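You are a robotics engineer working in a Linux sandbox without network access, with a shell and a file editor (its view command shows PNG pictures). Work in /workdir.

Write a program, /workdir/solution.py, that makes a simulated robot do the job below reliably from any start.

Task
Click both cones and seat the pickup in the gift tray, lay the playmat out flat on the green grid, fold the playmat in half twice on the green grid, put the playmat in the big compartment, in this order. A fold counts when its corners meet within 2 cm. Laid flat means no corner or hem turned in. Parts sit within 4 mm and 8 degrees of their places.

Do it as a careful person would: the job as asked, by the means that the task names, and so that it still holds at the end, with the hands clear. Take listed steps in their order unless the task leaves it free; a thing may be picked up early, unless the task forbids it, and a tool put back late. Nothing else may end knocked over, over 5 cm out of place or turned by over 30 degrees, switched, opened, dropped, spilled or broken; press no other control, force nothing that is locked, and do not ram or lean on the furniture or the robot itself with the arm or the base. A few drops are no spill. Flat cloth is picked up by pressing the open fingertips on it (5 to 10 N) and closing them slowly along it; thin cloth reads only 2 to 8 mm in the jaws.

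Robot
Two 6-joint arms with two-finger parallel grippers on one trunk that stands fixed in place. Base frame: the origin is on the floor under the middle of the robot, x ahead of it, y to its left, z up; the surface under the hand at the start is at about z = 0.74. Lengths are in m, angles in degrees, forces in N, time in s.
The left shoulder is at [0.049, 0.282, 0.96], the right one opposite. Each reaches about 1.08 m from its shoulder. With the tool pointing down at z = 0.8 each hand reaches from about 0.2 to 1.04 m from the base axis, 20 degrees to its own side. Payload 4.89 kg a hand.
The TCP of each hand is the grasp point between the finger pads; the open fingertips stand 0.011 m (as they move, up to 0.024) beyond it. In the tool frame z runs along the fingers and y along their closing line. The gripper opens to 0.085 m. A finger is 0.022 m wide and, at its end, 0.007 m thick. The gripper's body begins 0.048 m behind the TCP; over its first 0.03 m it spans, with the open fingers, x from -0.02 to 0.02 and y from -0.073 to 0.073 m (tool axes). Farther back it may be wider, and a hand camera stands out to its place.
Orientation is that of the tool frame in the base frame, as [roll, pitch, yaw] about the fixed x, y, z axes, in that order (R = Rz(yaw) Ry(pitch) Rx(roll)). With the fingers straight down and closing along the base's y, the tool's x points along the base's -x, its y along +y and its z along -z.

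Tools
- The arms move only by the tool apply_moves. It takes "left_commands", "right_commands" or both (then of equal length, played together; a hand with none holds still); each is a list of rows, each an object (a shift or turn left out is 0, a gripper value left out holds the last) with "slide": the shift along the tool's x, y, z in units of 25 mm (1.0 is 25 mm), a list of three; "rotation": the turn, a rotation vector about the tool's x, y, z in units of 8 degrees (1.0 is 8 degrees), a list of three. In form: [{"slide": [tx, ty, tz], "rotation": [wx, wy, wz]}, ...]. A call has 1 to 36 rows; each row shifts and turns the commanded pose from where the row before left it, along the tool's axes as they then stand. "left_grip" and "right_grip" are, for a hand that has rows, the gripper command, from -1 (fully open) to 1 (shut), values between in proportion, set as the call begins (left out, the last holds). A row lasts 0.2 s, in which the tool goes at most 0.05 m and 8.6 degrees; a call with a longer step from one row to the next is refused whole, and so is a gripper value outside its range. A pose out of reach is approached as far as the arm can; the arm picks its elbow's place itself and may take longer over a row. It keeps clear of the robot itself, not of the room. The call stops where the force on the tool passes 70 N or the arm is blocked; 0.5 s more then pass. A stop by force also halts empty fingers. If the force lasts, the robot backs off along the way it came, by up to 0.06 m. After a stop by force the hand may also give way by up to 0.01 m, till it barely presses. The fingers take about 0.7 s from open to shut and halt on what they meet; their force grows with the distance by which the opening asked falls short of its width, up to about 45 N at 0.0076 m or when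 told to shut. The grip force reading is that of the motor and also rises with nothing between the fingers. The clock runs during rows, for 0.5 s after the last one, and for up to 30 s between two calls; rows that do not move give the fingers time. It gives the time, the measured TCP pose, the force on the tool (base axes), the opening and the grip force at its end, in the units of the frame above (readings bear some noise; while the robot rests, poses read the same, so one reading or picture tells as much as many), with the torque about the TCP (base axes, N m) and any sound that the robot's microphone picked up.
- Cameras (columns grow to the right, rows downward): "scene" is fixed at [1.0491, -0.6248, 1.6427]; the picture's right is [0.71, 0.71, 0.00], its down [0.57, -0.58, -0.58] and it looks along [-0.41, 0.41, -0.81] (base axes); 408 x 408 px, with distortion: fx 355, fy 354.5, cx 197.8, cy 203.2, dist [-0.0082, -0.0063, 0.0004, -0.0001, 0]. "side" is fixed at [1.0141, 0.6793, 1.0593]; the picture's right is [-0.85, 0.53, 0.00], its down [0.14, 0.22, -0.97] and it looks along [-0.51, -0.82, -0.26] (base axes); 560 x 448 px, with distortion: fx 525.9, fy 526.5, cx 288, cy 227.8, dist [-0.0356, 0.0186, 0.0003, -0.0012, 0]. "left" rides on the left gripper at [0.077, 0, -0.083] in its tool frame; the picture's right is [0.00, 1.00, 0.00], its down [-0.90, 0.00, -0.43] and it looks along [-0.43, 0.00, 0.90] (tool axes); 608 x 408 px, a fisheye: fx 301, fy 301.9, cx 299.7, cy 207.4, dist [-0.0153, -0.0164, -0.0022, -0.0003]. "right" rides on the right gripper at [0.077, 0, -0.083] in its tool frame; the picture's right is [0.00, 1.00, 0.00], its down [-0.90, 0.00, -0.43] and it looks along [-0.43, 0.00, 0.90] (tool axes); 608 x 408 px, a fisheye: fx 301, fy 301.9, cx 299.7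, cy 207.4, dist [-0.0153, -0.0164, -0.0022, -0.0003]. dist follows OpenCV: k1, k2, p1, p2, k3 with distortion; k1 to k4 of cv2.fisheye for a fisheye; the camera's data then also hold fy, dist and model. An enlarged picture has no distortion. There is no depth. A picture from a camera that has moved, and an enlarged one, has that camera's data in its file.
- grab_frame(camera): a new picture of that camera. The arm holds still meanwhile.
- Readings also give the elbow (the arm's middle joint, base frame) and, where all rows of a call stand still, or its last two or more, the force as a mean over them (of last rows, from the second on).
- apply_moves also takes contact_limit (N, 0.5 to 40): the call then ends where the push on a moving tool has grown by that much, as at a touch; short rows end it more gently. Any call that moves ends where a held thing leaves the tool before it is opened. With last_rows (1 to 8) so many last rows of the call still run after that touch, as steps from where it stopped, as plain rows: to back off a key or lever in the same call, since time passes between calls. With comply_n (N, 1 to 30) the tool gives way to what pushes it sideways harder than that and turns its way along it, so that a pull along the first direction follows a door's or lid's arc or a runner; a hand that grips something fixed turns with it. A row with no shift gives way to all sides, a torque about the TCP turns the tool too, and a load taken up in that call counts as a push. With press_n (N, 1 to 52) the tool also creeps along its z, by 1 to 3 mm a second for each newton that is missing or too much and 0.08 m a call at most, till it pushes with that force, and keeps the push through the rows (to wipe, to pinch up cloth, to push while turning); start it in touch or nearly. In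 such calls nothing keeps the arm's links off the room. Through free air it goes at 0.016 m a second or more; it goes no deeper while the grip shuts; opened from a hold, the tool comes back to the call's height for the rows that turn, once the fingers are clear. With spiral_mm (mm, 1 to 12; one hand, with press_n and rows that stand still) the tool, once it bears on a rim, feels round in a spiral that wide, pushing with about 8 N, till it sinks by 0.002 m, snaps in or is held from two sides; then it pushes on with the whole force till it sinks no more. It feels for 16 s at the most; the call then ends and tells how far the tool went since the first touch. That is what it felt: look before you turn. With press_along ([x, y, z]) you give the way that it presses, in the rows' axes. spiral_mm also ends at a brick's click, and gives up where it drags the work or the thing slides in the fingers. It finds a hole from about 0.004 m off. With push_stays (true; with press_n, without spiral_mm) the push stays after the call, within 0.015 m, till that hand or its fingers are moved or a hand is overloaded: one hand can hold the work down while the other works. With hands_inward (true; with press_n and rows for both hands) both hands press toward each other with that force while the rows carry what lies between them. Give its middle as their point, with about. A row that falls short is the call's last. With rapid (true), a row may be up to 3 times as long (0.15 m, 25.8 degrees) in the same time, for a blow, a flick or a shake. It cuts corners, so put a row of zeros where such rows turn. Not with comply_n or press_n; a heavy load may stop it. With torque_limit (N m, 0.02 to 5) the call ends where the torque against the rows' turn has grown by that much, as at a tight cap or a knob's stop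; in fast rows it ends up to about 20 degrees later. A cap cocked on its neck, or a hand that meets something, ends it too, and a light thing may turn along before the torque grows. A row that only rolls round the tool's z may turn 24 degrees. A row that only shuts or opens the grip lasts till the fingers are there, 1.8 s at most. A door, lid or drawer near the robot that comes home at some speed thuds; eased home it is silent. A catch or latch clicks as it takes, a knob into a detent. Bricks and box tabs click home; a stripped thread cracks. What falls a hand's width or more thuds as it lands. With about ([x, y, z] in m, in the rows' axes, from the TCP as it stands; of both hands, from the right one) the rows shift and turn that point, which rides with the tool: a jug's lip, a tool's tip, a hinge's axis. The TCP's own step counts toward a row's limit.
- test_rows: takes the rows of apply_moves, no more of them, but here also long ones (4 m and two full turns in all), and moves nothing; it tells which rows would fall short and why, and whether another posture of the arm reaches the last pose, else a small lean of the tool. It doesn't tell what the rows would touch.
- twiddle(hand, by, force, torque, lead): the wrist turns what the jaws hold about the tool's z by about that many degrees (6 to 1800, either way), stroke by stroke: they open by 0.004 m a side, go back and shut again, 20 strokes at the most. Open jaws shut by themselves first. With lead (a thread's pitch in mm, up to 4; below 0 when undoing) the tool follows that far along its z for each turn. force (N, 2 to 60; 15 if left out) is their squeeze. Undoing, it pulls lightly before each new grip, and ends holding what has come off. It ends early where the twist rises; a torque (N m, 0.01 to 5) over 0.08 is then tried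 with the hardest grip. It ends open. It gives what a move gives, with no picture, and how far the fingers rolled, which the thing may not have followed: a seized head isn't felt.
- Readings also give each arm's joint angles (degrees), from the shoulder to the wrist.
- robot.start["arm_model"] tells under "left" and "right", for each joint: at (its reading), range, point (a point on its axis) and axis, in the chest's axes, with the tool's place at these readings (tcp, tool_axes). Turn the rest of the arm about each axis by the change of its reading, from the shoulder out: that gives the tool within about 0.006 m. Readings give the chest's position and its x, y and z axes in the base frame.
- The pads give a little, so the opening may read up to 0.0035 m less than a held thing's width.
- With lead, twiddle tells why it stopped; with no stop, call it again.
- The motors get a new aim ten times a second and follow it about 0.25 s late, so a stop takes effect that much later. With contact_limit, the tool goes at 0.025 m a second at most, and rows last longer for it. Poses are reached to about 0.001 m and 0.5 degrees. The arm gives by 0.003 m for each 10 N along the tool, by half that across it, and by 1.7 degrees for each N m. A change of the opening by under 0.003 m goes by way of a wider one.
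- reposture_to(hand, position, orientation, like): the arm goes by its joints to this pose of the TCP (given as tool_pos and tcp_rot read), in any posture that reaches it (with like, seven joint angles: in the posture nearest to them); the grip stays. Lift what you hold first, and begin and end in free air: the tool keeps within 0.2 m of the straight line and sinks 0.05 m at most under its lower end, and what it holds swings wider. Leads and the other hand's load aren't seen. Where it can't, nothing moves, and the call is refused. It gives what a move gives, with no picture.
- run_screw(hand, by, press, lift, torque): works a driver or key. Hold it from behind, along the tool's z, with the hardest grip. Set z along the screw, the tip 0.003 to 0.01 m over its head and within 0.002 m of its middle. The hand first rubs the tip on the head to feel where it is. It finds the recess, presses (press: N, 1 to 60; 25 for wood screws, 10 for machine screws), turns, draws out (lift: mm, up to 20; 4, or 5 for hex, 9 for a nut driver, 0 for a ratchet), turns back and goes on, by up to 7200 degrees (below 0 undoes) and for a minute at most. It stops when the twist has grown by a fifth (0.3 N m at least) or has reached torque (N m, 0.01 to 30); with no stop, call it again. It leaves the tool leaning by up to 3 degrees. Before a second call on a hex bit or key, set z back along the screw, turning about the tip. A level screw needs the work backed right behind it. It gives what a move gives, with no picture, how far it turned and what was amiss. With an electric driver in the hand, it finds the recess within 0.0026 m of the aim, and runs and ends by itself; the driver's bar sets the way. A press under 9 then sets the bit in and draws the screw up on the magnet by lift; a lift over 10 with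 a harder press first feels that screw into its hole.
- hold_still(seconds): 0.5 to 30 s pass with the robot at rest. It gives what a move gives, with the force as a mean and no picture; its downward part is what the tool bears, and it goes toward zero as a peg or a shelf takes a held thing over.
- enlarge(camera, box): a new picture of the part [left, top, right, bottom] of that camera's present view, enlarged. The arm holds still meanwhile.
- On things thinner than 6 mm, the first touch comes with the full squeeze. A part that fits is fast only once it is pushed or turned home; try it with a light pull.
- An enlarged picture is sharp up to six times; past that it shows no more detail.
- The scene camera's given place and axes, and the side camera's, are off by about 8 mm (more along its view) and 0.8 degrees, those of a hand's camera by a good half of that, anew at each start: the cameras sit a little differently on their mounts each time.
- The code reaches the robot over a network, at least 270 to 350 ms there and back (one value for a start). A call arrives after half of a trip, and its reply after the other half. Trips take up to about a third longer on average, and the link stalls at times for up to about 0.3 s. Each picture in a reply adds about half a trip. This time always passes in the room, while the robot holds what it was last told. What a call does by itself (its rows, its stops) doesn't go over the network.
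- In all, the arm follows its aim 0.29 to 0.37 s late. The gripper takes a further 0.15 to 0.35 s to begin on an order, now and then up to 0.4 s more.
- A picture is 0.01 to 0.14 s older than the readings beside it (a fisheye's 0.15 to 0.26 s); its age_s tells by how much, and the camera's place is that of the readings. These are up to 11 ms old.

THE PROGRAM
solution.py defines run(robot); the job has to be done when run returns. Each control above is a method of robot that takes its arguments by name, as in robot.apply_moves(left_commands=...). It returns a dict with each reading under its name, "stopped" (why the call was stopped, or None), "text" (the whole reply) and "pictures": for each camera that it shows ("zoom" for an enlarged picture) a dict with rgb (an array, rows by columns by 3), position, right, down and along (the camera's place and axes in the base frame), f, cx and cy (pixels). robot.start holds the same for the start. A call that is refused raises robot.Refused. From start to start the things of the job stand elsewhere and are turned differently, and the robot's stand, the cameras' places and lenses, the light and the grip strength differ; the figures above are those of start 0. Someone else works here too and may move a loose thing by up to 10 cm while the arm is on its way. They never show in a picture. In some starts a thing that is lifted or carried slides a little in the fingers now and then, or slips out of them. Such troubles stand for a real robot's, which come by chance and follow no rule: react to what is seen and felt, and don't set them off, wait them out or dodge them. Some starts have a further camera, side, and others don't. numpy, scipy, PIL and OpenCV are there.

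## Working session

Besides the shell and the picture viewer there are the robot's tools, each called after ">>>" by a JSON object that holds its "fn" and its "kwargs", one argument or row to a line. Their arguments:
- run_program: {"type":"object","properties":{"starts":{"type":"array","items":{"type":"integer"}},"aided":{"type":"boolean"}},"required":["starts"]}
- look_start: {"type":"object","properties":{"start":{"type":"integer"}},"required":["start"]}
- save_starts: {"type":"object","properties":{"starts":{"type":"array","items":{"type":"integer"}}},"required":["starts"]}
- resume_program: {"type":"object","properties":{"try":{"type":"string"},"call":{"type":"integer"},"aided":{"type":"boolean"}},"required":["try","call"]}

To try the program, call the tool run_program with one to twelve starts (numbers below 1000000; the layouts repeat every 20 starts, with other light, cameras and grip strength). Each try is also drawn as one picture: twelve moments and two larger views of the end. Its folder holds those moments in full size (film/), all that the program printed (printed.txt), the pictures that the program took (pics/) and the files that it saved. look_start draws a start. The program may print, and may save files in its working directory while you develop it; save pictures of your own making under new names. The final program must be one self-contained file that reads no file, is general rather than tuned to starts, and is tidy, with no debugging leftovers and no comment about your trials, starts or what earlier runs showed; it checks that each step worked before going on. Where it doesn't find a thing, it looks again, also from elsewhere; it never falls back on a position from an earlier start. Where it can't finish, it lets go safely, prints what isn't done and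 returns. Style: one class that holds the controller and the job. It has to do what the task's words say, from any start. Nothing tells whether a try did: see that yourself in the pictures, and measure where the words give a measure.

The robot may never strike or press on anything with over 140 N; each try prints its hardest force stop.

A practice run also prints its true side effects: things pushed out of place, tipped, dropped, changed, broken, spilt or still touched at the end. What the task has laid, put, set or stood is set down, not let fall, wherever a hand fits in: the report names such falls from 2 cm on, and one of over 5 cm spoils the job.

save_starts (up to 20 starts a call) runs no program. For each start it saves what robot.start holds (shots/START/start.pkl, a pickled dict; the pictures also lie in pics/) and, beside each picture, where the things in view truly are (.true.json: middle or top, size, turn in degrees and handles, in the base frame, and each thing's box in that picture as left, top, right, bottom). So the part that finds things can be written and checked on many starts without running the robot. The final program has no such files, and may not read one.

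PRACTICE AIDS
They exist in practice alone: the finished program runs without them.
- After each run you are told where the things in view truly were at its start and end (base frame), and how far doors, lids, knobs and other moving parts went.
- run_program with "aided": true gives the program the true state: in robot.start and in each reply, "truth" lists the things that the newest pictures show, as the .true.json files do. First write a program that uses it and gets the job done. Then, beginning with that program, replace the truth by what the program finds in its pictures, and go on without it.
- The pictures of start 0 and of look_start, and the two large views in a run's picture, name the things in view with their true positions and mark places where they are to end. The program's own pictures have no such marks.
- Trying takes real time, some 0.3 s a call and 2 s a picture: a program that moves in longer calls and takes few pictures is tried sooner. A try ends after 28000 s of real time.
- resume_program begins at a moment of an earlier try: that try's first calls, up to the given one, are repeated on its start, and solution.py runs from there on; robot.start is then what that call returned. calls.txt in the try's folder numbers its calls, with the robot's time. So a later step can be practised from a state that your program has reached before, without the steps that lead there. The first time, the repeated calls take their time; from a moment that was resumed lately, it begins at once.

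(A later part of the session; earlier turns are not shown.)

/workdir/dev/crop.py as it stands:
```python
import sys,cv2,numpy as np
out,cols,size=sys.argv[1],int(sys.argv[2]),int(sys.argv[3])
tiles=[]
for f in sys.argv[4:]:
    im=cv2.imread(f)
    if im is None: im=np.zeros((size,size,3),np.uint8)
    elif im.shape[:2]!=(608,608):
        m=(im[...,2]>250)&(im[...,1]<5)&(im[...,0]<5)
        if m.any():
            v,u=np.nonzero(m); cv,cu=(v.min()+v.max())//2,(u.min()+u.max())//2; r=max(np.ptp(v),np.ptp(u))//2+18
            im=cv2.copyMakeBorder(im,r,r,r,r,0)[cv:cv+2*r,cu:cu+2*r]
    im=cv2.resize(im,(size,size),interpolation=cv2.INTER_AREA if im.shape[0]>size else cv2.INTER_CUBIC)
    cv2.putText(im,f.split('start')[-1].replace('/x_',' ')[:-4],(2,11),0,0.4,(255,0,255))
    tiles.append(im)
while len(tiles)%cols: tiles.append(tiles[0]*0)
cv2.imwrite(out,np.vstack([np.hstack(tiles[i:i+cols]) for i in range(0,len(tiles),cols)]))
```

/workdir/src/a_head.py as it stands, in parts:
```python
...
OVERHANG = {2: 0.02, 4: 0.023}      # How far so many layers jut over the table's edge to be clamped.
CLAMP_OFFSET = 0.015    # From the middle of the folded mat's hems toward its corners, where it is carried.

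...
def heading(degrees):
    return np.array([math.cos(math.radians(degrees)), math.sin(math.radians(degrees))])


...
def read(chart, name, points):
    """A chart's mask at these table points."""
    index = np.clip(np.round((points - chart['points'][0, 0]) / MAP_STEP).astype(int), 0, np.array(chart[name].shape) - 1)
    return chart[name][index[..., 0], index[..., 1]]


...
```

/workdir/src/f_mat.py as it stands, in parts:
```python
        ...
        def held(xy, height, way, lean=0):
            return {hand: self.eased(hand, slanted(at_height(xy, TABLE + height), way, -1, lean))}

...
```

```bash
cd /workdir; sed -n 330,630p src/f_mat.py; cat src/g_job.py src/z_run.py
```

```text
    def draw_onto_grid(self, chart):
        """Slides the open mat by its leading corners if it reaches beyond the grid; tells whether it did."""
        if outside(self.grid, GRID, chart['rim']).max() < 0.002:
            return False
        local, room = turned(chart['rim'] - self.grid[:2], -self.grid[2]), GRID / 2 - 0.012
        shift = turned(np.maximum(-room - local.min(0), 0) - np.maximum(local.max(0) - room, 0), self.grid[2])
        tips = self.four_tips(chart)
        leading = tips[np.argsort(tips @ shift)[2:]]
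        self.log('onto grid', shift.round(3))
        return self.rub([(at, at + shift) for at in leading + 0.12 * (tips.mean(0) - leading)], 3)

    def touch_up(self, chart, done):
        """Makes the next small correction that the open mat needs and notes it in done; tells whether it made one."""
        for correct, most in ((self.tauten, 4), (self.smooth, 1), (self.draw_onto_grid, 2)):
            if done.count(correct) < most and correct(chart):
                done.append(correct)
                return True
        return False

    def lay_flat(self):
        """Works on the mat till it lies flat on the grid, if possible with its pond near or to the left; gives its chart."""
        done = []
        while True:
            chart, plan = self.scan(), None
            if chart is not None and (outside(self.grid, GRID, chart['points'][chart['cloth']]) < 0).mean() > 0.4:
                if self.lies_open(chart) and (self.lays >= 4 or not self.lies_askew(chart)):
                    if self.touch_up(chart, done):
                        continue
                    if self.lies_flat(chart):
                        return chart
                plan = self.plan_spread(chart)
            pleated = plan is not None and norm(plan['pair'][1]['tip'] - plan['pair'][-1]['tip']) < MAT[1] - 0.025
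            if pleated and done.count(self.open_hem) < 2 and self.open_hem(plan['pair'], 0.013 if self.open_hem in done else 0.024):
                done.append(self.open_hem)
                continue
            require(self.lays < 10, 'the playmat could not be laid flat')
            done, self.lays = [], self.lays + 1
            if plan is None:
                self.retrieve()
            else:
                self.spread(plan)

    # ---------------------------------------------------------- the first fold

    def halfway(self, chart, way, side, inset):
        """The point that halves the open mat's length along a direction, at this inset from its edge on one side."""
        middle, length = chart['points'][chart['cloth']].mean(0), MAT[0]
        u, v = (turned(chart['rim'] - middle, -way) * [1, side]).T
        runs = np.arange(-length / 2 - 0.04, length / 2 + 0.04, MAP_STEP)
        edge = np.array([v[np.abs(u - run) < 0.002].max(initial=0) for run in np.clip(runs, 0.04 - length / 2, length / 2 - 0.04)])
        edge = ndimage.gaussian_filter1d(edge, 8)
        line = middle + turned(np.stack([runs, side * (edge - 0.032)], 1), way)
        inside = np.flatnonzero(read(chart, 'cloth', line))
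        arc = np.append(0, np.cumsum(norm(np.diff(line, axis=0))))
        point = line[np.abs(arc - (arc[inside[0]] + arc[inside[-1]]) / 2).argmin()]
        return point + side * (0.032 - inset) * heading(way + 90)

    def plan_fold(self, chart, shifts):
        """The best way to take the open mat at both ends of its middle line and lay it down doubled, crease to the left.

        The half with the pond goes underneath if the arms allow it. shifts moves the pinch on each side ahead.
        """
        x, y = self.grid[:2]
        hang, drag, along = (MAT[0] - PINCH) / 2, 0.04, self.box_of(chart)[0][2]
        crease = np.array([x - 0.04, np.clip(-0.06, y - 0.03, y) + MAT[0] / 4 - 0.02])
        start = crease - (hang + drag) * heading(90)
        for way in (along + 180, along):
            ends = {side: self.halfway(chart, way, side, 0.02) + shifts.get(side, 0) * heading(way) for side in (1, -1)}
            way += wrap(bearing(ends[1] - ends[-1]) - 90 - way)
            final = way + wrap(90 - way)
            if abs(final - way) > 135:
                continue
            middle, half = (ends[1] + ends[-1]) / 2, norm(ends[1] - ends[-1]) / 2
            plans = []
            for grips in self.grip_choices([(middle, way), (start, final), (crease, final)], half):
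                goals, last = self.abreast(grips, middle, way, half), self.abreast(grips, crease, final, half + 0.001)
                lift = [self.lifted(goals, 0.6 * hang)] + self.swinging(grips, (middle, start), (way, final), half + 0.001, hang + 0.03)
                lay = self.laying(last, final, hang, drag) + [self.lifted(last, 0.024, 90, -0.006, 30), self.lifted(last, 0.0137, 90, 0, 40)]
                margin = self.margin([goals] + lift + lay)
                if margin > 0:
                    plans.append(((-round(min(margin, 0.01), 3), sum(abs(p[3]) for p in goals.values())),
                                  {'goals': goals, 'lift': lift, 'lay': lay, 'ends': last, 'way': way, 'grips': grips}))
            if plans:
                self.log('fold plan', round(way), min(plans, key=lambda plan: plan[0])[0])
                return min(plans, key=lambda plan: plan[0])[1]
        return None

    def lopsidedness(self, plan):
        """For each side at which a hand holds up the mat's middle: how much farther the cloth reaches ahead than behind."""
        errors = {}
        for hand, (side, _) in plan['grips'].items():
            pic = self.look(hand)
            runs, insets = np.meshgrid(np.arange(0.05, 0.22, MAP_STEP), np.arange(0, 0.02, 0.002))
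            lime = colour(pic, 'lime') & ~pic['hidden']
            errors[side] = 0
            for sense in (1, -1):
                spots = self.fingertips(hand)[:2] + turned(np.stack([sense * runs, -side * insets], -1), plan['way'])
                errors[side] += sense * runs[cleaned(sample(pic, lime, at_height(spots, TABLE + LAYER)) > 0.5, 1)].max(initial=0)
        self.log('lopsided', errors, [self.width(hand) for hand in HANDS])
        return errors

    def take_middle(self):
        """Lays the mat flat and pinches it up at both ends of its middle line, till its halves are even; gives the plan of the fold."""
        shifts = {}
        for _ in range(4):
            plan = self.plan_fold(self.lay_flat(), shifts)
            self.mark('flat')
            require(plan, 'the playmat lies out of reach for folding')
            if self.pinch(plan['goals'], 8, 0.038) and self.carry([self.lifted(plan['goals'], 0.04)], 0.08, settle=3):
                errors = {side: error for side, error in self.lopsidedness(plan).items() if abs(error) > 0.018}
                if not errors:
                    return plan
                shifts.update({side: math.copysign(0.005, error) for side, error in errors.items()})
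            if self.follow([self.lifted(plan['goals'], 0.004)], speed=0.08):
                self.rest(HANDS, 2, press_n=4)
                self.rest(HANDS, grip=0.05, press_n=4)
            self.release(HANDS, 0.05)
        raise RuntimeError('the playmat could not be taken by its middle')

    def fold_once(self):
        """Lifts the flat mat by its middle, so that its halves hang together, and lays it down; gives its chart if they are flush."""
        plan = self.take_middle()
        if not (self.carry(plan['lift'], 0.15, settle=3) and self.carry(plan['lay'], 0.1)):
            return self.lay_down(90)
        ends = plan['ends']
        self.rest(HANDS, grip=0.016)
        self.follow([self.lifted(ends, 0.042, 90, 0.028, 40), self.lifted(ends, 0.052)], speed=0.1)
        self.press([self.lifted(ends, 0.03, 90, 0.002), self.lifted(ends, 0.006, 90, 0.014)])
        chart = self.scan(2)
        self.mark('fold1')
        return chart if self.lies_folded(chart, DOUBLED, (0.076, 0.076)) else None

    # -------------------------------------- taking all layers at the table's edge

    def steer(self, at, shift, turn):
        """Presses the open fingertips of one hand on the twice folded mat, and slides and turns it with them."""
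        hand, opening = 'right', 0.07
        start = pose(at, TABLE + 4 * LAYER + 0.002 + tip_length(opening), 90 * (turn < -90))
        self.travel({hand: self.eased(hand, start + [0, 0, 0.03, 0, 0, 0])}, TABLE + 0.1, grips={hand: opening}, settle=2)
        if self.go(hand, start, speed=0.07):
            self.rest([hand], 2, press_n=7)
            self.go(hand, self.aim[hand] + np.r_[shift, 0, turn, 0, 0], speed=0.05, press_n=7, settle=1)
            self.say('steered', hand)
        self.lift_off([hand])

    def draw_to_edge(self, chart, layers):
        """Slides the folded mat toward the robot till its near end juts out over the table's edge; gives its near and far corners."""
        near, far = self.ends_of(chart)
        lengths = {side: far[side][0] - near[side][0] for side in near}
        aside = np.clip(-0.15 - near[-1][1], 0, 0.02)
        for _ in range(3):
            misses = {side: self.table_edge() - OVERHANG[layers] - near[side][0] for side in near}
            self.log('misses', misses)
            if max(map(abs, misses.values())) < (0.006 if layers == 2 else 0.0035):
                break
            if layers == 2:
                spots = {side: near[side] + (0.048, -0.022 * side) for side in near}
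                self.rub([(spot, spot + (misses[side] + math.copysign(0.0015, misses[side]), aside)) for side, spot in spots.items()], 4, layers)
            else:
                mean = (misses[1] + misses[-1]) / 2
                self.steer((near[1] + near[-1]) / 2 + (0.065, 0), (mean + math.copysign(0.0015, mean), aside),
                           math.degrees((misses[-1] - misses[1]) / norm(near[1] - near[-1])))
            chart, aside = self.scan(layers), 0
            require(chart, 'the playmat was lost from view')
            near, far = self.ends_of(chart)
            near = {side: np.array([far[side][0] - lengths[side], tip[1]]) for side, tip in near.items()}
        return near, far

    def clamp(self, ys, overhang, stances):
        """Lifts the end that juts over the table's edge on the rear fingers, at ys (hand -> y), and shuts the jaws on it.

        stances lists, best first, each hand's lean and splay. Gives the stance taken, or None if the cloth isn't held.
        """
        def at(stance, x, z, opening=0.08):
            return {hand: slanted(np.array([self.table_edge() + x, ys[hand], TABLE + z]), 0, SIDE[hand], *stance[hand], opening) for hand in ys}

        def scoop(stance):
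            low = min(0.032, 0.08 * math.sin(math.radians(min(lean for lean, _ in stance.values()))) - 0.008 - 0.004 * (len(ys) == 1))
            back = -overhang - 0.016
            return [at(stance, x, z) for x, z in ((back - 0.004, 0.1), (back, 0.04), (back, -low), (-0.008, -low), (-0.006, -0.01), (-0.003, 0.004))]

        stance = next((stance for stance in stances if self.reachable(scoop(stance) + [at(stance, -0.003, 0.004, 0)])), None)
        require(stance, "the table's edge is out of reach")
        self.log('stance', stance, ys)
        steps = scoop(stance)
        self.travel(steps[0], TABLE + 0.1, grips=dict.fromkeys(ys, 0.08))
        if self.follow(steps[1:4], speed=0.1, settle=2) and self.follow(steps[4:], speed=0.05, settle=2):
            for opening in (0.055, 0.03, 0.014, 0):
                self.follow([at(stance, -0.003, 0.004, opening)], speed=0.04, grips=dict.fromkeys(ys, opening), settle=3)
            for hand in ys: self.say('clamped', hand)
            self.jaw_shots('clamped', ys)
            if self.holds(ys):
                return stance
        self.rest(ys, grip=0.08)
        self.follow([at(stance, -overhang - 0.03, 0.004), at(stance, -overhang - 0.03, 0.1)], speed=0.08)
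        return None

    def fold_again(self, chart):
        """Clamps the near end of the doubled mat and carries it over onto the far end; gives its chart if all corners meet."""
        near, far = self.draw_to_edge(chart, 2)
        insets = {'left': 0.042, 'right': 0.018}
        ys = {hand: near[SIDE[hand]][1] - SIDE[hand] * insets[hand] for hand in HANDS}
        stance = self.clamp(ys, OVERHANG[2], [{'left': (lean + 8, 16 - splay), 'right': (lean, splay)} for lean in (34, 30, 26) for splay in (8, 0, -6)])
        if stance is None:
            return None
        starts = {hand: np.array([self.table_edge() - 0.003, ys[hand]]) for hand in HANDS}
        flaps = {'left': self.table_edge() - near[1][0], 'right': self.table_edge() - near[-1][0] - 0.009}

        def arc(*stops):
            turn = bearing(far[1] - far[-1]) - 90
            right = far[-1] + turned((-flaps['right'], insets['right'] + 0.002), turn)
            ends = {'right': right, 'left': right + turned((flaps['right'] - flaps['left'], ys['left'] - ys['right']), turn)}
            return [{hand: self.eased(hand, slanted(at_height(starts[hand] + run * (ends[hand] - starts[hand]), TABLE + height),
                                                    turn * min(run, 1), SIDE[hand], lean, stance[hand][1])) for hand in HANDS}
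                    for run, height, lean in stops]

        for stops in ([(0.2, 0.052, 20), (0.42, 0.106, 8), (0.55, 0.125, 0), (0.68, 0.117, -10), (0.84, 0.085, -20)], [(0.94, 0.042, -28)]):
            if not self.carry(arc(*stops), 0.1, settle=2):
                return self.lay_down(0)
            chart = self.chart([self.look(hand) for hand in HANDS], TABLE + LAYER)
            self.note('mid', chart)
            seen = self.tips(chart, 0) if chart else far
            far = {side: seen[side] if norm(seen[side] - far[side]) < 0.025 else far[side] for side in far}
        if not self.carry(arc((1, 0.012, -35)), 0.07, settle=2):
            return self.lay_down(0)
        self.rest(HANDS, grip=0.014)
        self.follow(arc((1.11, 0.05, -35), (1.11, 0.09, -10)), speed=0.08)
        chart = self.scan(4)
        self.mark('fold2')
        flush = self.lies_folded(chart, QUARTERED, (0.038, 0.076)) and (np.sort(self.box_of(chart)[1]) < (0.168, 0.192)).all()
        return chart if flush else None

    def plan_stow(self, at):
        """Poses that bring the folded mat, clamped at this place, over the big compartment, lay it in and leave it; None if there are none."""
        hand, hang = 'right', MAT[1] / 2 - OVERHANG[4] + 0.006
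        high, floor = hang + 0.085, TRAY_FLOOR + 0.012

        def held(xy, height, way, lean=0):
            return {hand: self.eased(hand, slanted(at_height(xy, TABLE + height), way, -1, lean))}

        lift = [held(at + (run, 0), height, 0, lean)
                for run, height, lean in ((0.015, 0.04, 22), (0.05, 0.1, 10), (0.1, hang + 0.02, 0), (0.11, high, 0))]
        for way in sorted(wrap(self.tray[2] + np.array([0, 180, 270])), key=abs):
            middle = self.compartment()[:2] + CLAMP_OFFSET * heading(way + 90)
            start, end = middle + 0.092 * heading(way), middle - 0.048 * heading(way)
            swing = [held(xy, high, turn) for xy, turn in zip(np.linspace(at + (0.11, 0), start, 7), np.linspace(0, way, 7))][1:]
            lay = [held(end + run * (start - end), floor + rise * hang, way, lean)
                   for run, rise, lean in ((1, 1.05, 0), (0.92, 0.93, 3), (0.55, 0.68, 14), (0.23, 0.38, 25), (0.05, 0.12, 30), (0, 0, 30))]
            leave = [held(end - 0.028 * heading(way), floor + height, way, lean) for height, lean in ((0.048, 30), (0.09, 10))]
            if self.reachable(lift + swing + lay + leave):
                self.log('stow plan', round(way), self.tray.round(3))
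                return lift, swing, lay, leave
        return None

    def stow(self, chart):
        """Turns the folded mat's hems to the table's edge, clamps them and lays the mat in the big compartment; tells whether it lies there."""
        hand, middle = 'right', self.box_of(chart)[0][:2]
        self.steer(middle, (self.table_edge() + 0.13 - middle[0], 0), -180)
        chart = self.scan(4)
        require(chart, 'the playmat was lost from view')
        near, _ = self.draw_to_edge(chart, 4)
        self.mark('twisted')
        at = np.array([self.table_edge() - 0.003, (near[1][1] + near[-1][1]) / 2 + CLAMP_OFFSET])
        self.go('left', *self.route('left', self.parking('left')))
        self.renew_tray(hand)
        plan = self.plan_stow(at)
        require(plan, 'the big compartment is out of reach')
        lift, swing, lay, leave = plan
        stances = [{hand: (lean, splay)} for lean in (42, 36, 30) for splay in (0, -10)]
        if not any(self.clamp({hand: at[1]}, OVERHANG[4], stances) for _ in range(2)):
            return False
        if not (self.carry(lift, 0.12, settle=2) and self.carry(swing, 0.14, settle=3) and self.carry(lay, 0.09, settle=1)):
            self.lay_down(180)
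            return False
        self.peek('laid', hand)
        self.rest([hand], grip=0.016)
        self.follow(leave, speed=0.08)
        self.mark('stowed')
        return self.lies_stowed(hand)

    def lies_stowed(self, hand):
        """Looks whether the mat lies, still folded, within the walls of the big compartment."""
        self.renew_tray(hand)
        frame = self.compartment()
        self.travel({hand: self.within_reach(hand, pose(frame[:2] - (0.06, 0), TABLE + 0.25))}, settle=1, grips={hand: OPEN})
        pic, points = self.look(hand), lattice(frame, COMPARTMENT + 0.1, 0.002)
        lime = colour(pic, 'lime') & (pic['hsv'][..., 1] > 0.25) & ~pic['hidden']
        seen = points[cleaned(sample(pic, lime, at_height(points, TABLE + TRAY_FLOOR + 4 * LAYER)) > 0.5, 1)]
        if len(seen) < 1500:
            return False
        size = sorted(cv2.minAreaRect(seen.astype(np.float32))[1])
        self.log('stowed', len(seen), np.round(size, 3), outside(frame, COMPARTMENT, seen).max().round(3))
        return outside(frame, COMPARTMENT, seen).max() < 0.006 and size[0] < 0.18 and size[1] < 0.2

    # ------------------------------------------------------------ the gift tray

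    def slide_tray(self, by):
        """Clamps a wall of the big compartment and slides the gift tray over the table."""
        hand = 'right'
        walls = [((0, (TRAY[1] - TRAY_WALL) / 2), 0), *[((side * (TRAY[0] - TRAY_WALL) / 2, COMPARTMENT_Y), 90) for side in (1, -1)]]
        for _ in range(3):
            local, turn = min(walls, key=lambda wall: abs(wrap(self.tray[2] + wall[1], 180)) + 100 * self.in_tray(wall[0])[1])
            goal = pose(self.in_tray(local), TABLE + 0.018 + SHUT_TIP, wrap(self.tray[2] + turn, 180))
            self.hover(hand, goal, goal[3], TABLE + 0.085, 0.03)
            self.go(hand, goal, contact_limit=4, settle=1)
            if not self.reading['stopped']:
                self.rest([hand], grip=0)
                self.say('wall', hand)
                if self.holds([hand]):
                    before = self.measured(hand)
                    self.go(hand, before + np.r_[by, 0, 0, 0, 0], speed=0.1, settle=2)
                    self.say('slid', hand)
                    moved = (self.measured(hand) - before)[:2]
                    self.tray[:2] += moved
                    by = by - moved
                    if norm(by) < 0.01:
                        self.let_go(hand, 0.025)
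                        return
            self.let_go(hand, 0.03)
            self.renew_tray(hand)
        raise RuntimeError('the gift tray could not be slid')

    # ------------------------------------------------------------------ the job

    def pack_mat(self):
        """Lays the mat flat, folds it twice and stows it, starting over where that fails; the gift tray makes room meanwhile."""
        overlap = rectangle(self.tray, TRAY)[:, 1].max() - (self.grid[1] - GRID[1] / 2)
        aside = np.array([0, -overlap - 0.015]) if overlap > 0.015 else None
        if aside is not None:
            self.slide_tray(aside)
        try:
            self.note_clutter()
            self.fetch_mat()
            for _ in range(3):
                doubled = self.fold_once()
                quartered = doubled and self.fold_again(doubled)
                if quartered and self.stow(quartered):
                    return
                self.log('START OVER')
            raise RuntimeError('the playmat could not be folded and stowed')
        finally:
            self.free_hands()
            if aside is not None:
                self.slide_tray(-aside)

    def check_parts(self):
        """Looks whether the cones and the pickup are still in their places."""
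        for kind, x in SLOTS:
            hand = self.nearer_hand(self.slot(x))
            require(any(self.is_seated(hand, kind, x) for _ in range(2)), f'the {kind} is no longer seen in its place')

    def free_hands(self):
        """Sets down whatever a hand still holds."""
        for hand in HANDS:
            if self.width(hand) < 0.07 and self.reading[hand + '_grip_force'] > 3:
                self.feel_down(hand, max(self.aim[hand][2] - TABLE - SHUT_TIP - 0.003, 0))
                self.let_go(hand, min(self.width(hand) + 0.025, OPEN))

    def do_job(self):
        """Does the steps in their order, and leaves the hands empty and clear."""
        steps = [('clicking the cones and seating the pickup', self.pack_parts),
                 ('folding and stowing the playmat', self.pack_mat),
                 ('the last check of the parts', self.check_parts)]
        try:
            while steps:
                steps[0][1]()
                steps.pop(0)
            print('The gift set is packed.')
        except Exception as problem:
            self.log('PROBLEM', _tb.format_exc())
            print(f"Not done: {', '.join(name for name, _ in steps)} ({problem}).")
            self.free_hands()
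        self.move({hand: self.route(hand, self.parking(hand)) for hand in HANDS}, grips=dict.fromkeys(HANDS, OPEN))


def run(robot):
    GiftSetPacker(robot).do_job()
```

```bash
cd /workdir; cat dev/t29.py; echo ------; cat dev/final.py; echo -----; cat dev/e42.py; echo ----; cat dev/build.sh; echo ---; cat dev/off.py | head -60
```

```text
exec(open('/workdir/dev/mock.py').read())
import glob, json, io, contextlib
j0, ch0 = stored('047_start24', 'fold2', 0)
for s in range(20):
    things = {}
    for f in glob.glob(f'/workdir/shots/{s}/pics/*.true.json'):
        d = json.load(open(f))
        for t in (d if isinstance(d, list) else d.get('things', d)): things[t['name']] = t
    st = pickle.load(open(f'/workdir/shots/{s}/start.pkl', 'rb'))
    class R: start = st
    j = GiftSetPacker(R); mocked(j)
    j.grid = np.array([*things['green grid']['top'][:2], 0])
    tr = things['gift tray']; c = np.array(things['big compartment']['top'][:2])
    j.tray = np.array([*tr['centre'][:2], bearing(c - tr['centre'][:2]) - 90])
    overlap = rectangle(j.tray, TRAY)[:, 1].max() - (j.grid[1] - GRID[1] / 2)
    if overlap > 0.015: j.tray[1] -= overlap + 0.015
    at = np.array([j.table_edge() - 0.003, j.grid[1] - 0.04])
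    buf = io.StringIO()
    with contextlib.redirect_stdout(buf): plan = j.plan_stow(at)
    lay = plan[2] if plan else None
    print(s, 'grid', j.grid[:2], 'overlap', round(overlap, 3), buf.getvalue().strip(), lay and [round(norm(p['right'][4:])) for p in lay], plan and round(j.margin(sum(map(list, plan), [])), 3),
          lay and 'flange r %.3f' % min(norm((p['right'][:3] - 0.242 * attitude(p['right']).apply([0, 0, 1]) - j.base['right'])[:2]) for p in lay + plan[3]))
------
"""Builds the tidy solution from src: drops all dev lines."""
import glob, re, sys, py_compile
text = ''.join(open(f).read() for f in sorted(glob.glob('/workdir/src/[a-z]_*.py')))
dev = re.compile(r'\bself\.(log|say|peek|note|mark|ear_shot|jaw_shots)\(')
out = ''.join(l for l in text.splitlines(True) if not dev.search(l))
path = sys.argv[1] if len(sys.argv) > 1 else '/workdir/solution.py'
open(path, 'w').write(out)
py_compile.compile(path, doraise=True)
print(path, len(out.splitlines()), 'lines')
-----
@logged
def run(robot):
    global CAMS
    CAMS = list(robot.start['pictures'])
    CAM0.update(robot.start['pictures'])
    j = GiftSetPacker(robot)
    j.do_job()
    j.travel({'right': j.within_reach('right', pose(j.in_tray((0, 0.02)) - [0.05, 0], TABLE + 0.26))}, settle=1, grips={'right': OPEN})
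    pic = j.zoom('right', at_height(j.in_tray((0, 0.02)), TABLE), 0.19)
    cv2.imwrite('x_99_end.png', (pic['rgb'][..., ::-1] * 255).astype(np.uint8))
    truth(j, 'end')
----
#!/bin/bash
cd /workdir; cat src/[a-y]_*.py dev/tail.py dev/draw.py "$@" > solution.py; python3 -m py_compile solution.py
---
import sys,json,pickle,time,glob
sys.path.insert(0,'dev'); from mont import mont
exec(''.join(open(f).read() for f in sorted(glob.glob('src/[a-y]_*.py'))))
np.set_printoptions(suppress=True, linewidth=200)
GiftSetPacker.log=lambda s,*a: print(*a)
GiftSetPacker.say=lambda s,*a: None
def load(run,n):
    d=pickle.load(open(f'runs/{run}/p{n:03d}.pkl','rb'))
    j=GiftSetPacker.__new__(GiftSetPacker); vars(j).update(d['state']); j.reading=d['reading']
    return j,j.develop(d['hand'],d['raw'])
def bgr(p): return (p['rgb'][...,::-1]*255).astype(np.uint8).copy()
def edge(im,m,c): im[m&~shrunk(m,1)]=c
```

```bash
cd /workdir; cat src/e_matview.py; ls runs/050_start31 runs/050_start31/film; ls runs/050_start31/pics | tail -20
```

```text
    # ------------------------------------------------------ seeing the playmat

    def overview(self, pics, level):
        """A map of the grid and its surroundings, each spot from the nearest camera that sees it: points and masks."""
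        points = lattice(np.r_[self.grid[:2], 0], GRID + 0.24, MAP_STEP)
        spots = at_height(points, level)
        blind = np.array([sample(pic, ~pic['hidden'], spots) < 1 for pic in pics])
        best = np.argmin(10 * blind + [norm(spots - pic['position']) for pic in pics], 0)
        rgb = np.take_along_axis(np.array([sample(pic, pic['rgb'], spots) for pic in pics]), best[None, ..., None], 0)[0]
        chart = {'points': points, 'rgb': rgb, 'hsv': cv2.cvtColor(cv2.GaussianBlur(rgb, (0, 0), 0.7), cv2.COLOR_RGB2HSV),
                 'seen': ~blind.all(0), 'grid': outside(self.grid, GRID, points) < -0.003}
        chart['bare'] = colour(chart, 'teal') | (~chart['grid'] & (chart['hsv'][..., 1] < 0.12) & (chart['hsv'][..., 2] > 0.62))
        return chart

    def chart(self, pics, level):
        """Such a map with the cloth, its rim, the width of its green border and its printed pond; None if it doesn't show."""
        chart = self.overview(pics, level)
        lime = cleaned(colour(chart, 'lime') & chart['seen'], 1)
        new = chart['seen'] & ~chart['bare'] & ~self.clutter
        road = cleaned(new & colour(chart, 'road') & (chart['hsv'][..., 1] < 0.35) & (chart['hsv'][..., 2] > 0.3), 2)
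        cloth = lime | cleaned(chart['grid'] & new, 3) | (road & grown(lime, 55))
        found = [patch for patch in patches(~cleaned(~cloth, 2), 1, 4000) if (patch & lime).sum() > 1500]
        if not found:
            return None
        cloth = ndimage.binary_fill_holes(found[0])
        border = ndimage.distance_transform_edt(~(shrunk(cloth, 3) & ~grown(lime, 3))) * MAP_STEP - 0.003
        ponds = patches(cleaned(cloth & colour(chart, 'pond'), 3), 2, 100)
        return dict(chart, cloth=cloth, lime=lime & cloth, rim=rim_of(chart, cloth), border=border,
                    pond=chart['points'][ponds[0]].mean(0) if ponds else None)

    def from_above(self):
        x, y = self.grid[:2]
        return self.sweep([(x - 0.06, y + 0.13, y - 0.13, TABLE + 0.33, 0)])

    def note_clutter(self):
        """Notes what stands on and round the empty grid, so that it is not taken for cloth later."""
        chart = self.overview(self.from_above(), TABLE + LAYER)
        self.clutter = grown(cleaned(chart['seen'] & ~chart['bare'], 6), 4)

    def scan(self, layers=1):
        """Looks at the mat on the grid with both hands."""
        chart = self.chart(self.from_above(), TABLE + layers * LAYER)
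        self.note('scan', chart, layers)
        return chart

    def mat_corners(self, chart):
        """The points of the cloth's outline, in the order of the rim.

        Each has its tip, its index on the rim, the rim's directions on and back, and how unlike a true corner it looks.
        """
        rim = chart['rim']
        hull = cv2.convexHull(rim.astype(np.float32))
        ahead, behind = np.roll(rim, -20, 0) - rim, np.roll(rim, 20, 0) - rim
        angles = np.degrees(np.arctan2(cross(ahead, behind), (ahead * behind).sum(1))) % 360
        corners = []
        for k in np.flatnonzero((angles == ndimage.minimum_filter1d(angles, 41, mode='wrap')) & (angles < 150)):
            hems = [rim[(k + sense * np.arange(12, 46)) % len(rim)] for sense in (1, -1)]
            ways = [bearing(hem[-10:].mean(0) - hem[:10].mean(0)) for hem in hems]
            span = (ways[1] - ways[0] + 30) % 360 - 30
            inside = rim[k] + np.array([[r * heading(ways[0] + share * span) for share in np.linspace(0.25, 0.75, 5)]
                                        for r in np.linspace(0.008, 0.04, 9)])
            if span < 155 and cv2.pointPolygonTest(hull, tuple(rim[k]), True) < 0.008:
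                flaws = [2 * (1 - read(chart, 'lime', inside).mean()), (0.045 - read(chart, 'border', rim[k])) / 0.04,
                         (abs(span - 85) - 25) / 40, min((angles[k] - span - 18) / 40, 0.5)]
                corners.append({'tip': rim[k], 'index': k, 'ways': ways, 'flaw': np.maximum(flaws, 0).sum()})
        return corners

    def mat_hems(self, chart):
        """Pairs of corners (side -> corner), each with how unlike a whole, straight, short hem it looks."""
        rim, hems = chart['rim'], []
        for first, second in itertools.permutations(self.mat_corners(chart), 2):
            between = rim[(first['index'] + np.arange((second['index'] - first['index']) % len(rim))) % len(rim)]
            line = second['tip'] - first['tip']
            if 0.11 < norm(line) < MAT[0] + 0.03 and len(between) < 0.55 * len(rim):
                bulge = cross(between - first['tip'], line) / norm(line)
                flaws = [(bulge.max() - 0.015) / 0.03, (-bulge.min() - 0.04) / 0.04, (0.2 - norm(line)) / 0.15,
                         2 * (0.85 - (read(chart, 'border', between) > 0.008).mean()), 0.3 * (norm(line) > MAT.mean())]
                hems.append((first['flaw'] + second['flaw'] + np.maximum(flaws, 0).sum(), {-1: first, 1: second}))
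        return hems

    def box_of(self, chart):
        """Middle, turn and size of the least rectangle round the cloth; its x points away from the pond, else along its length."""
        middle, size, yaw = cv2.minAreaRect(chart['points'][chart['cloth']].astype(np.float32))
        away = yaw + 90 * (size[0] < size[1]) if chart['pond'] is None else bearing(middle - chart['pond'])
        yaw = wrap(away + wrap(yaw - away, 90))
        return np.array([*middle, yaw]), np.ptp(turned(chart['rim'], -yaw), axis=0)

    def lies_askew(self, chart, turn=0):
        """Whether the pond, once the mat is turned by this much, is elsewhere than near or to the left, where it suits the fold."""
        return chart['pond'] is not None and abs(wrap(bearing(chart['pond'] - chart['points'][chart['cloth']].mean(0)) + turn - 135)) > 80

    def tips(self, chart, way):
        """The rim's points that stand out farthest ahead to the left (1) and ahead to the right (-1) of a direction."""
        return {side: chart['rim'][(chart['rim'] @ heading(way + 42 * side)).argmax()] for side in (1, -1)}

    def four_tips(self, chart):
        """The corners of the open mat, counter-clockwise as those of its rectangle."""
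        way = self.box_of(chart)[0][2]
        ahead, behind = self.tips(chart, way), self.tips(chart, way + 180)
        return np.array([behind[1], ahead[-1], ahead[1], behind[-1]])

    def ends_of(self, chart):
        """The corners of cloth that lies square to the robot: the near and the far ones, each by its side (1: left)."""
        return {-side: tip for side, tip in self.tips(chart, 180).items()}, self.tips(chart, 0)

    def shows(self, chart, area, leeway, corner, hem):
        """Whether this share of the mat shows, within leeway of its size, with so much green border at all corners and hems."""
        return (chart['cloth'].sum() * MAP_STEP ** 2 > area * MAT.prod() and np.abs(self.box_of(chart)[1] - FLAT).max() < leeway
                and read(chart, 'border', self.four_tips(chart)).min() > corner and read(chart, 'border', chart['rim']).min() > hem)

    def lies_open(self, chart):
        """Whether the mat lies face up as a whole, so that drawing its corners out will make it flat."""
        return self.shows(chart, 0.76, 0.06, 0.03, 0.003) or self.shows(chart, 0.87, 0.045, 0.03, -1)

    def lies_flat(self, chart):
        """Whether the mat lies on the grid at its full size, with no corner or hem turned in."""
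        return self.shows(chart, 0.92, 0.02, 0.047, 0.007) and outside(self.grid, GRID, chart['rim']).max() < 0.008

    def lies_folded(self, chart, size, border):
        """Whether the mat lies square at this size, and no layer sticks out at its near and far right corners beyond these borders."""
        if chart is None:
            return False
        near, far = self.ends_of(chart)
        sides = np.array([[norm(far[side] - near[side]), norm(end[1] - end[-1])] for side, end in ((1, near), (-1, far))])
        borders = read(chart, 'border', np.array([near[-1], far[-1]]))
        self.log('folded', sides.round(3).tolist(), borders.round(3), np.sort(self.box_of(chart)[1]).round(3))
        return np.abs(sides - size).max() < 0.0125 and (borders < border).all()
runs/050_start31:
calls.txt
film
film.png
log.txt
p001.pkl
p002.pkl
p003.pkl
p004.pkl
p005.pkl
p006.pkl
p007.pkl
p008.pkl
p009.pkl
p010.pkl
p011.pkl
p012.pkl
p013.pkl
p014.pkl
p015.pkl
p016.pkl
p017.pkl
p018.pkl
p019.pkl
p020.pkl
p021.pkl
p022.pkl
p023.pkl
p024.pkl
p025.pkl
p026.pkl
p027.pkl
p028.pkl
p029.pkl
p030.pkl
p031.pkl
p032.pkl
p033.pkl
p034.pkl
p035.pkl
p036.pkl
p037.pkl
p038.pkl
p039.pkl
p040.pkl
p041.pkl
p042.pkl
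p043.pkl
p044.pkl
p045.pkl
p046.pkl
p047.pkl
p048.pkl
p049.pkl
p050.pkl
p051.pkl
p052.pkl
p053.pkl
p054.pkl
p055.pkl
p056.pkl
p057.pkl
p058.pkl
p059.pkl
p060.pkl
p061.pkl
p062.pkl
p063.pkl
p064.pkl
p065.pkl
p066.pkl
p067.pkl
p068.pkl
p069.pkl
p070.pkl
p071.pkl
p072.pkl
p073.pkl
p074.pkl
p075.pkl
p076.pkl
p077.pkl
p078.pkl
p079.pkl
p080.pkl
p081.pkl
p082.pkl
p083.pkl
p084.pkl
p085.pkl
p086.pkl
p087.pkl
p088.pkl
p089.pkl
p090.pkl
p091.pkl
p092.pkl
p093.pkl
p094.pkl
p095.pkl
pics
printed.txt
solution.py
state_flat.pkl
state_fold1.pkl
state_fold2.pkl
state_scan.pkl
state_scan1.pkl
state_scan10.pkl
state_scan11.pkl
state_scan12.pkl
state_scan13.pkl
state_scan14.pkl
state_scan15.pkl
state_scan2.pkl
state_scan3.pkl
state_scan4.pkl
state_scan5.pkl
state_scan6.pkl
state_scan7.pkl
state_scan8.pkl
state_scan9.pkl
state_stowed.pkl
state_twisted.pkl
x_01_scan1.png
x_02_scan1.png
x_03_scan1.png
x_04_scan1.png
x_05_scan1.png
x_06_scan1.png
x_07_scan1.png
x_08_scan1.png
x_09_scan1.png
x_10_scan1.png
x_11_scan1.png
x_12_scan1.png
x_13_scan1.png
x_14_scan1.png
x_15_scan1.png
x_16_scan1.png
x_17_scan2.png
x_18_scan2.png
x_19_clamped_left.png
x_20_clamped_right.png
x_21_mid0.png
x_22_mid0.png
x_23_scan4.png
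x_24_scan4.png
x_25_scan4.png
x_26_clamped_right.png
x_27_laid.png
x_99_end.png

runs/050_start31/film:
00_0s.png
01_30s.png
02_67s.png
03_95s.png
04_141s.png
05_190s.png
06_270s.png
07_338s.png
08_470s.png
09_585s.png
10_767s.png
11_837s.png
420_zoom.json
420_zoom.png
424_right.json
424_right.png
426_right.json
426_right.png
435_zoom.json
435_zoom.png
436_zoom.json
436_zoom.png
438_zoom.json
438_zoom.png
439_zoom.json
439_zoom.png
441_zoom.json
441_zoom.png
442_zoom.json
442_zoom.png
445_zoom.json
445_zoom.png
```

```bash
cd /workdir; python3 dev/crop.py view/v1.png 4 420 runs/050_start31/x_25_scan4.png runs/050_start31/x_26_clamped_right.png runs/050_start31/x_27_laid.png runs/050_start31/x_99_end.png $(for s in 21 22 23 32; do ls runs/050_start$s/x_*_laid.png; done) ; ls runs | grep ^050; python3 dev/a53.py 050 twisted,stowed,end
```

```text
050_start21
050_start22
050_start25
050_start28
050_start30
050_start31
050_start32
050_start34
050_start35
050_start36
050_start37
050_start39
start21 !127.4 SLIP stopped in row 8 (right hand): the held thing lef S S L1,-2 w2.9 w3.5 twisted 15 w4.3 stowed 20 end 18
start22 S S L-3,5 w2.9 w2.3 twisted 12 w4.7 stowed 14 end 14
start25 !151.3 SLIP stopped in row 15 (right hand): the held thing le S S L0,2 w2.8 w2.7 twisted 9 w4.7 stowed 10 end 10
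start28 S S L0,5 w2.9 w3.0 twisted 10 w3.9 stowed 8 end 8
start30 !33.0 SLIP stopped in row 8 (right hand): the held thing left S S S S S S L0,6 w2.9 w3.5 twisted 15 w4.5 stowed 14 end 14
start31 S S S S S S S L0,5 w2.6 w2.4 twisted 11 w4.2 stowed 49 end 49
start32 S S S S L-6,-1 w3.0 w2.5 twisted 14 w5.0 stowed 13 end 13
start34 S S L-1,10 w3.0 w2.3 twisted 9 w4.6 stowed 10 end 10
start35 S S S S S !381.2 SLIP stopped in row 13 (left hand): the held thing lef !382.8 LAY DOWN stopped in row 13 (left hand): the held thing S S S S S L8,3 w3.8 w2.8 !725.5 SLIP stopped in row 3 (right hand): the held thing lef twisted 8 w6.2 stowed 9 end 9
start36 S S S L0,4 w3.4 w3.0 twisted 14 w5.6 stowed 14 end 14
start37 !35.9 SLIP stopped in row 12 (right hand): the held thing lef S S S S S L14,5 !539.8 START OVER S S S S !722.1 LAY DOWN None [0.0032, 0.0] S S S S S L4,-1 w2.7 w2.6 twisted 39 w4.5 stowed 32 end 32
start39 !113.6 SLIP stopped in row 14 (left hand): the held thing lef S S L-1,8 w3.4 w2.9 !474.0 SLIP stopped in row 3 (right hand): the held thing lef twisted 16 w4.7 stowed 15 end 15ls: cannot access 'runs/050_start23/x_*_laid.png': No such file or directory
```

View /workdir/view/v1.png

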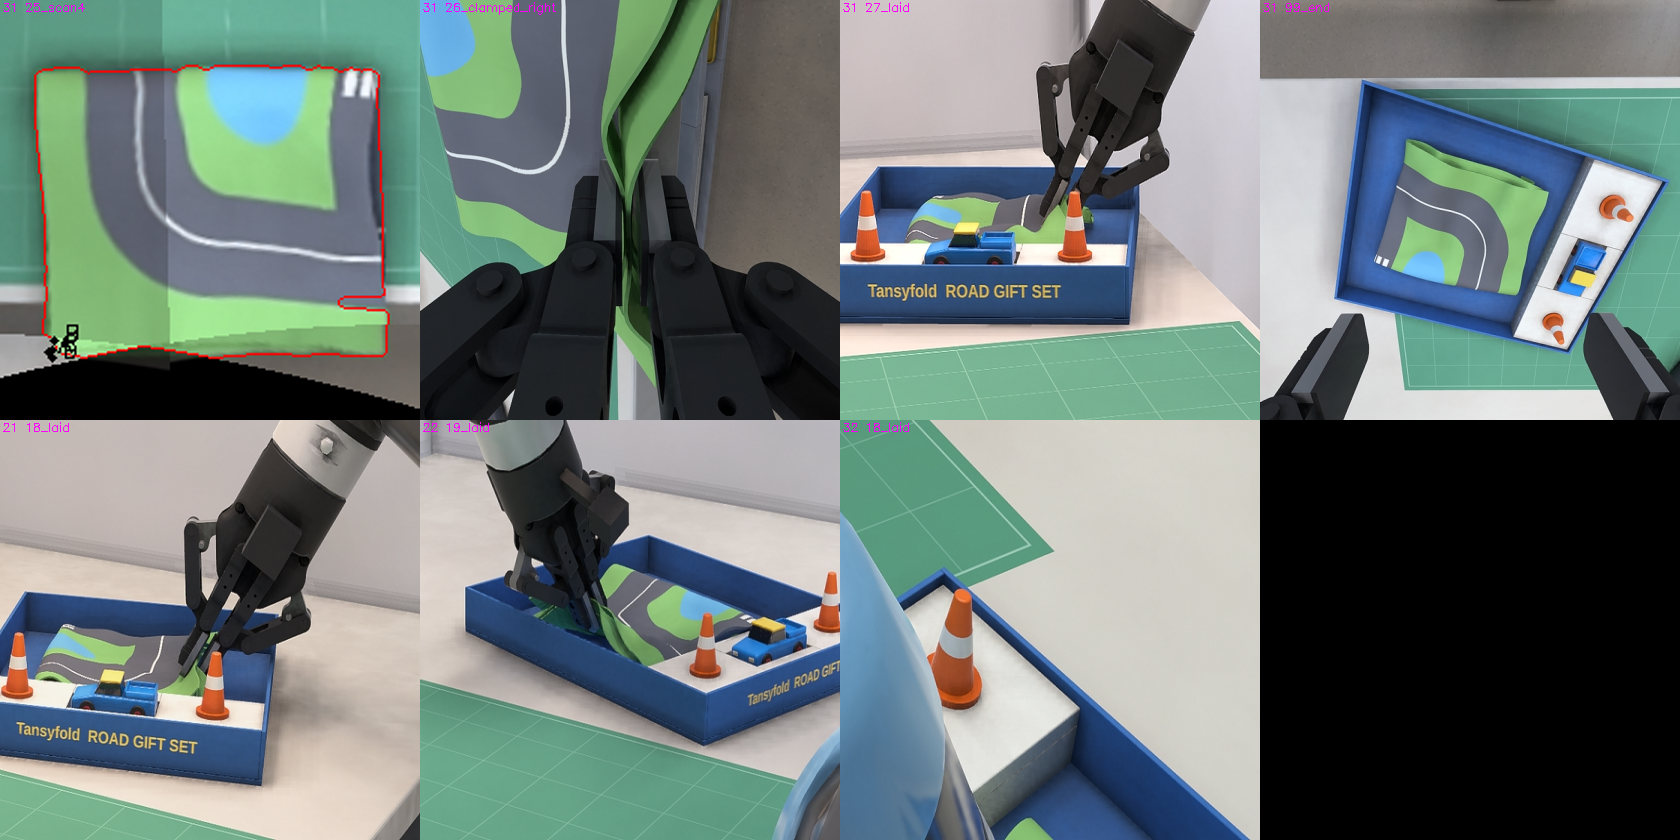

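```bash
cd /workdir; python3 - <<'EOF'
import re
p='src/f_mat.py'; s=open(p).read()
old=s[s.index("            lay = [held(end + run * (start - end), floor + rise * hang, way, lean)"):s.index("            leave = [held(end - 0.028")]
new='''            lay = [held(end + run * (start - end) + aside * heading(way + 90), floor + rise * hang, way, lean)
                   for run, aside, rise, lean in ((1, 0, 1.05, 0), (0.92, 0, 0.93, 3), (0.55, 0, 0.68, 14), (0.23, 0.006, 0.42, 25),
                                                  (-0.04, 0.014, 0.22, 30), (0, 0.003, 0.05, 30), (0, 0, 0, 30))]
'''
s=s.replace(old,new); open(p,'w').write(s)
p='src/a_head.py'; s=open(p).read()
s=s.replace("CLAMP_OFFSET = 0.015 ","CLAMP_OFFSET = 0.025 "); open(p,'w').write(s)
EOF
dev/build.sh dev/e42.py; python3 dev/t29.py; grep -l "state_" dev/e*.py | tail -4; grep -n "def mark" -A14 dev/tail.py; grep -n "def restore" -A14 dev/tail.py
```

```text
0 grid [ 0.6  -0.09] overlap 0.049 0.0 stow plan 18 [   0.636   -0.52  -161.565] [0, 3, 14, 25, 30, 30, 30] 0.195 flange r 0.421
1 grid [ 0.7  -0.09] overlap 0.041 0.0 stow plan 17 [   0.74    -0.518 -163.443] [0, 3, 14, 25, 30, 30, 30] 0.097 flange r 0.512
2 grid [ 0.6  -0.09] overlap 0.052 0.0 stow plan -108 [   0.625   -0.498 -108.435] [0, 3, 14, 25, 30, 30, 30] 0.219 flange r 0.624
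3 grid [0.7  0.01] overlap 0.101 0.0 stow plan -15 [   0.718   -0.416 -195.124] [0, 3, 14, 25, 30, 30, 30] 0.128 flange r 0.455
4 grid [0.6  0.01] overlap -0.066 0.0 stow plan 31 [   0.599   -0.481 -148.782] [0, 3, 14, 25, 30, 30, 30] 0.238 flange r 0.409
5 grid [0.55 0.01] overlap 0.164 0.0 stow plan 43 [ 0.533 -0.43  42.879] [0, 3, 14, 25, 30, 30, 30] 0.312 flange r 0.295
6 grid [ 0.65 -0.04] overlap 0.214 0.0 stow plan -31 [  0.682  -0.48  -31.218] [0, 3, 14, 25, 30, 30, 30] 0.136 flange r 0.487
7 grid [ 0.65 -0.14] overlap 0.172 0.0 stow plan 20 [ 0.651 -0.572 19.855] [0, 3, 14, 25, 30, 30, 30] 0.207 flange r 0.407
8 grid [ 0.6  -0.09] overlap 0.265 0.0 stow plan -105 [   0.597   -0.491 -105.124] [0, 3, 14, 25, 30, 30, 30] 0.255 flange r 0.600
9 grid [ 0.55 -0.04] overlap -0.05 0.0 stow plan 37 [   0.599   -0.516 -142.524] [0, 3, 14, 25, 30, 30, 30] 0.241 flange r 0.442
10 grid [0.65 0.01] overlap 0.095 0.0 stow plan -23 [  0.651  -0.425 -23.199] [0, 3, 14, 25, 30, 30, 30] 0.168 flange r 0.445
11 grid [ 0.7  -0.04] overlap 0.299 0.0 stow plan -15 [   0.643   -0.466 -195.124] [0, 3, 14, 25, 30, 30, 30] 0.194 flange r 0.378
12 grid [0.55 0.01] overlap 0.338 0.0 stow plan 10 [   0.577   -0.409 -169.563] [0, 3, 14, 25, 30, 30, 30] 0.252 flange r 0.316
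13 grid [ 0.6  -0.14] overlap 0.057 0.0 stow plan -108 [   0.679   -0.548 -108.435] [0, 3, 14, 25, 30, 30, 30] 0.169 flange r 0.691
14 grid [0.7  0.01] overlap 0.156 0.0 stow plan 6 [ 0.649 -0.402  6.009] [0, 3, 14, 25, 30, 30, 30] 0.188 flange r 0.379
15 grid [0.65 0.06] overlap 0.194 0.0 stow plan 6 [ 0.613 -0.352  6.009] [0, 3, 14, 25, 30, 30, 30] 0.212 flange r 0.356
16 grid [0.65 0.01] overlap 0.196 0.0 stow plan 9 [   0.657   -0.407 -171.027] [0, 3, 14, 25, 30, 30, 30] 0.178 flange r 0.394
17 grid [ 0.7  -0.04] overlap 0.03 0.0 stow plan -103 [   0.789   -0.437 -103.325] [0, 3, 14, 25, 30, 30, 30] 0.059 flange r 0.779
18 grid [ 0.55 -0.09] overlap -0.037 0.0 stow plan -76 [  0.571  -0.51  -76.329] [0, 3, 14, 25, 30, 30, 30] 0.246 flange r 0.538
19 grid [ 0.7  -0.09] overlap 0.002 0.0 stow plan 6 [   0.73    -0.484 -174.144] [0, 3, 14, 25, 30, 30, 30] 0.107 flange r 0.474
35:    def mark(self, name):
36-        _marks[name] = _marks.get(name, -1) + 1
37-        if name != 'scan': truth(self, name)
38-        save_state(self, name + (str(_marks[name]) if _marks[name] else ''))
39-
40-    def note(self, tag, chart, layers=0):
41-        _peeks[0] += 1
42-        c = truth(self, tag)
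43-        if chart is None: return
44-        if layers == 1:
45-            frame, size = self.box_of(chart)
46-            self.log('flatness', frame.round(3), size.round(3), round(chart['cloth'].sum() * MAP_STEP ** 2 / MAT.prod(), 3), read(chart, 'border', self.four_tips(chart)).round(3),
47-                     read(chart, 'border', chart['rim']).min().round(3), outside(self.grid, GRID, chart['rim']).max().round(3), self.lies_open(chart), self.lies_flat(chart))
48-            self.mark('scan')
49-        im = draw(chart, self.mat_corners(chart) if layers == 1 else (), None, ())
120:def restored(robot, run, name):
121-    j = GiftSetPacker.__new__(GiftSetPacker)
122-    vars(j).update(_pk.load(open(f'/workdir/runs/{run:03d}_start{START}/state_{name}.pkl', 'rb')))
123-    j.robot, j.reading = robot, robot.start
124-    j.lays = getattr(j, 'lays', 1)
125-    return j
126-
127-def closeup(j, name, point, half=45, cam='side'):
128-    c = CAM0[cam]
129-    d = np.asarray(point, float) - c['position']
130-    u, v = c['cx'] + c['f'] * (d @ c['right']) / (d @ c['along']), c['cy'] + c['f'] * (d @ c['down']) / (d @ c['along'])
131-    h, w = c['rgb'].shape[:2]
132-    u, v = np.clip(u, half, w - half), np.clip(v, half, h - half)
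133-    _peeks[0] += 1
134-    rep = j.robot.enlarge(camera=cam, box=[int(u - half), int(v - half), int(u + half), int(v + half)])
```

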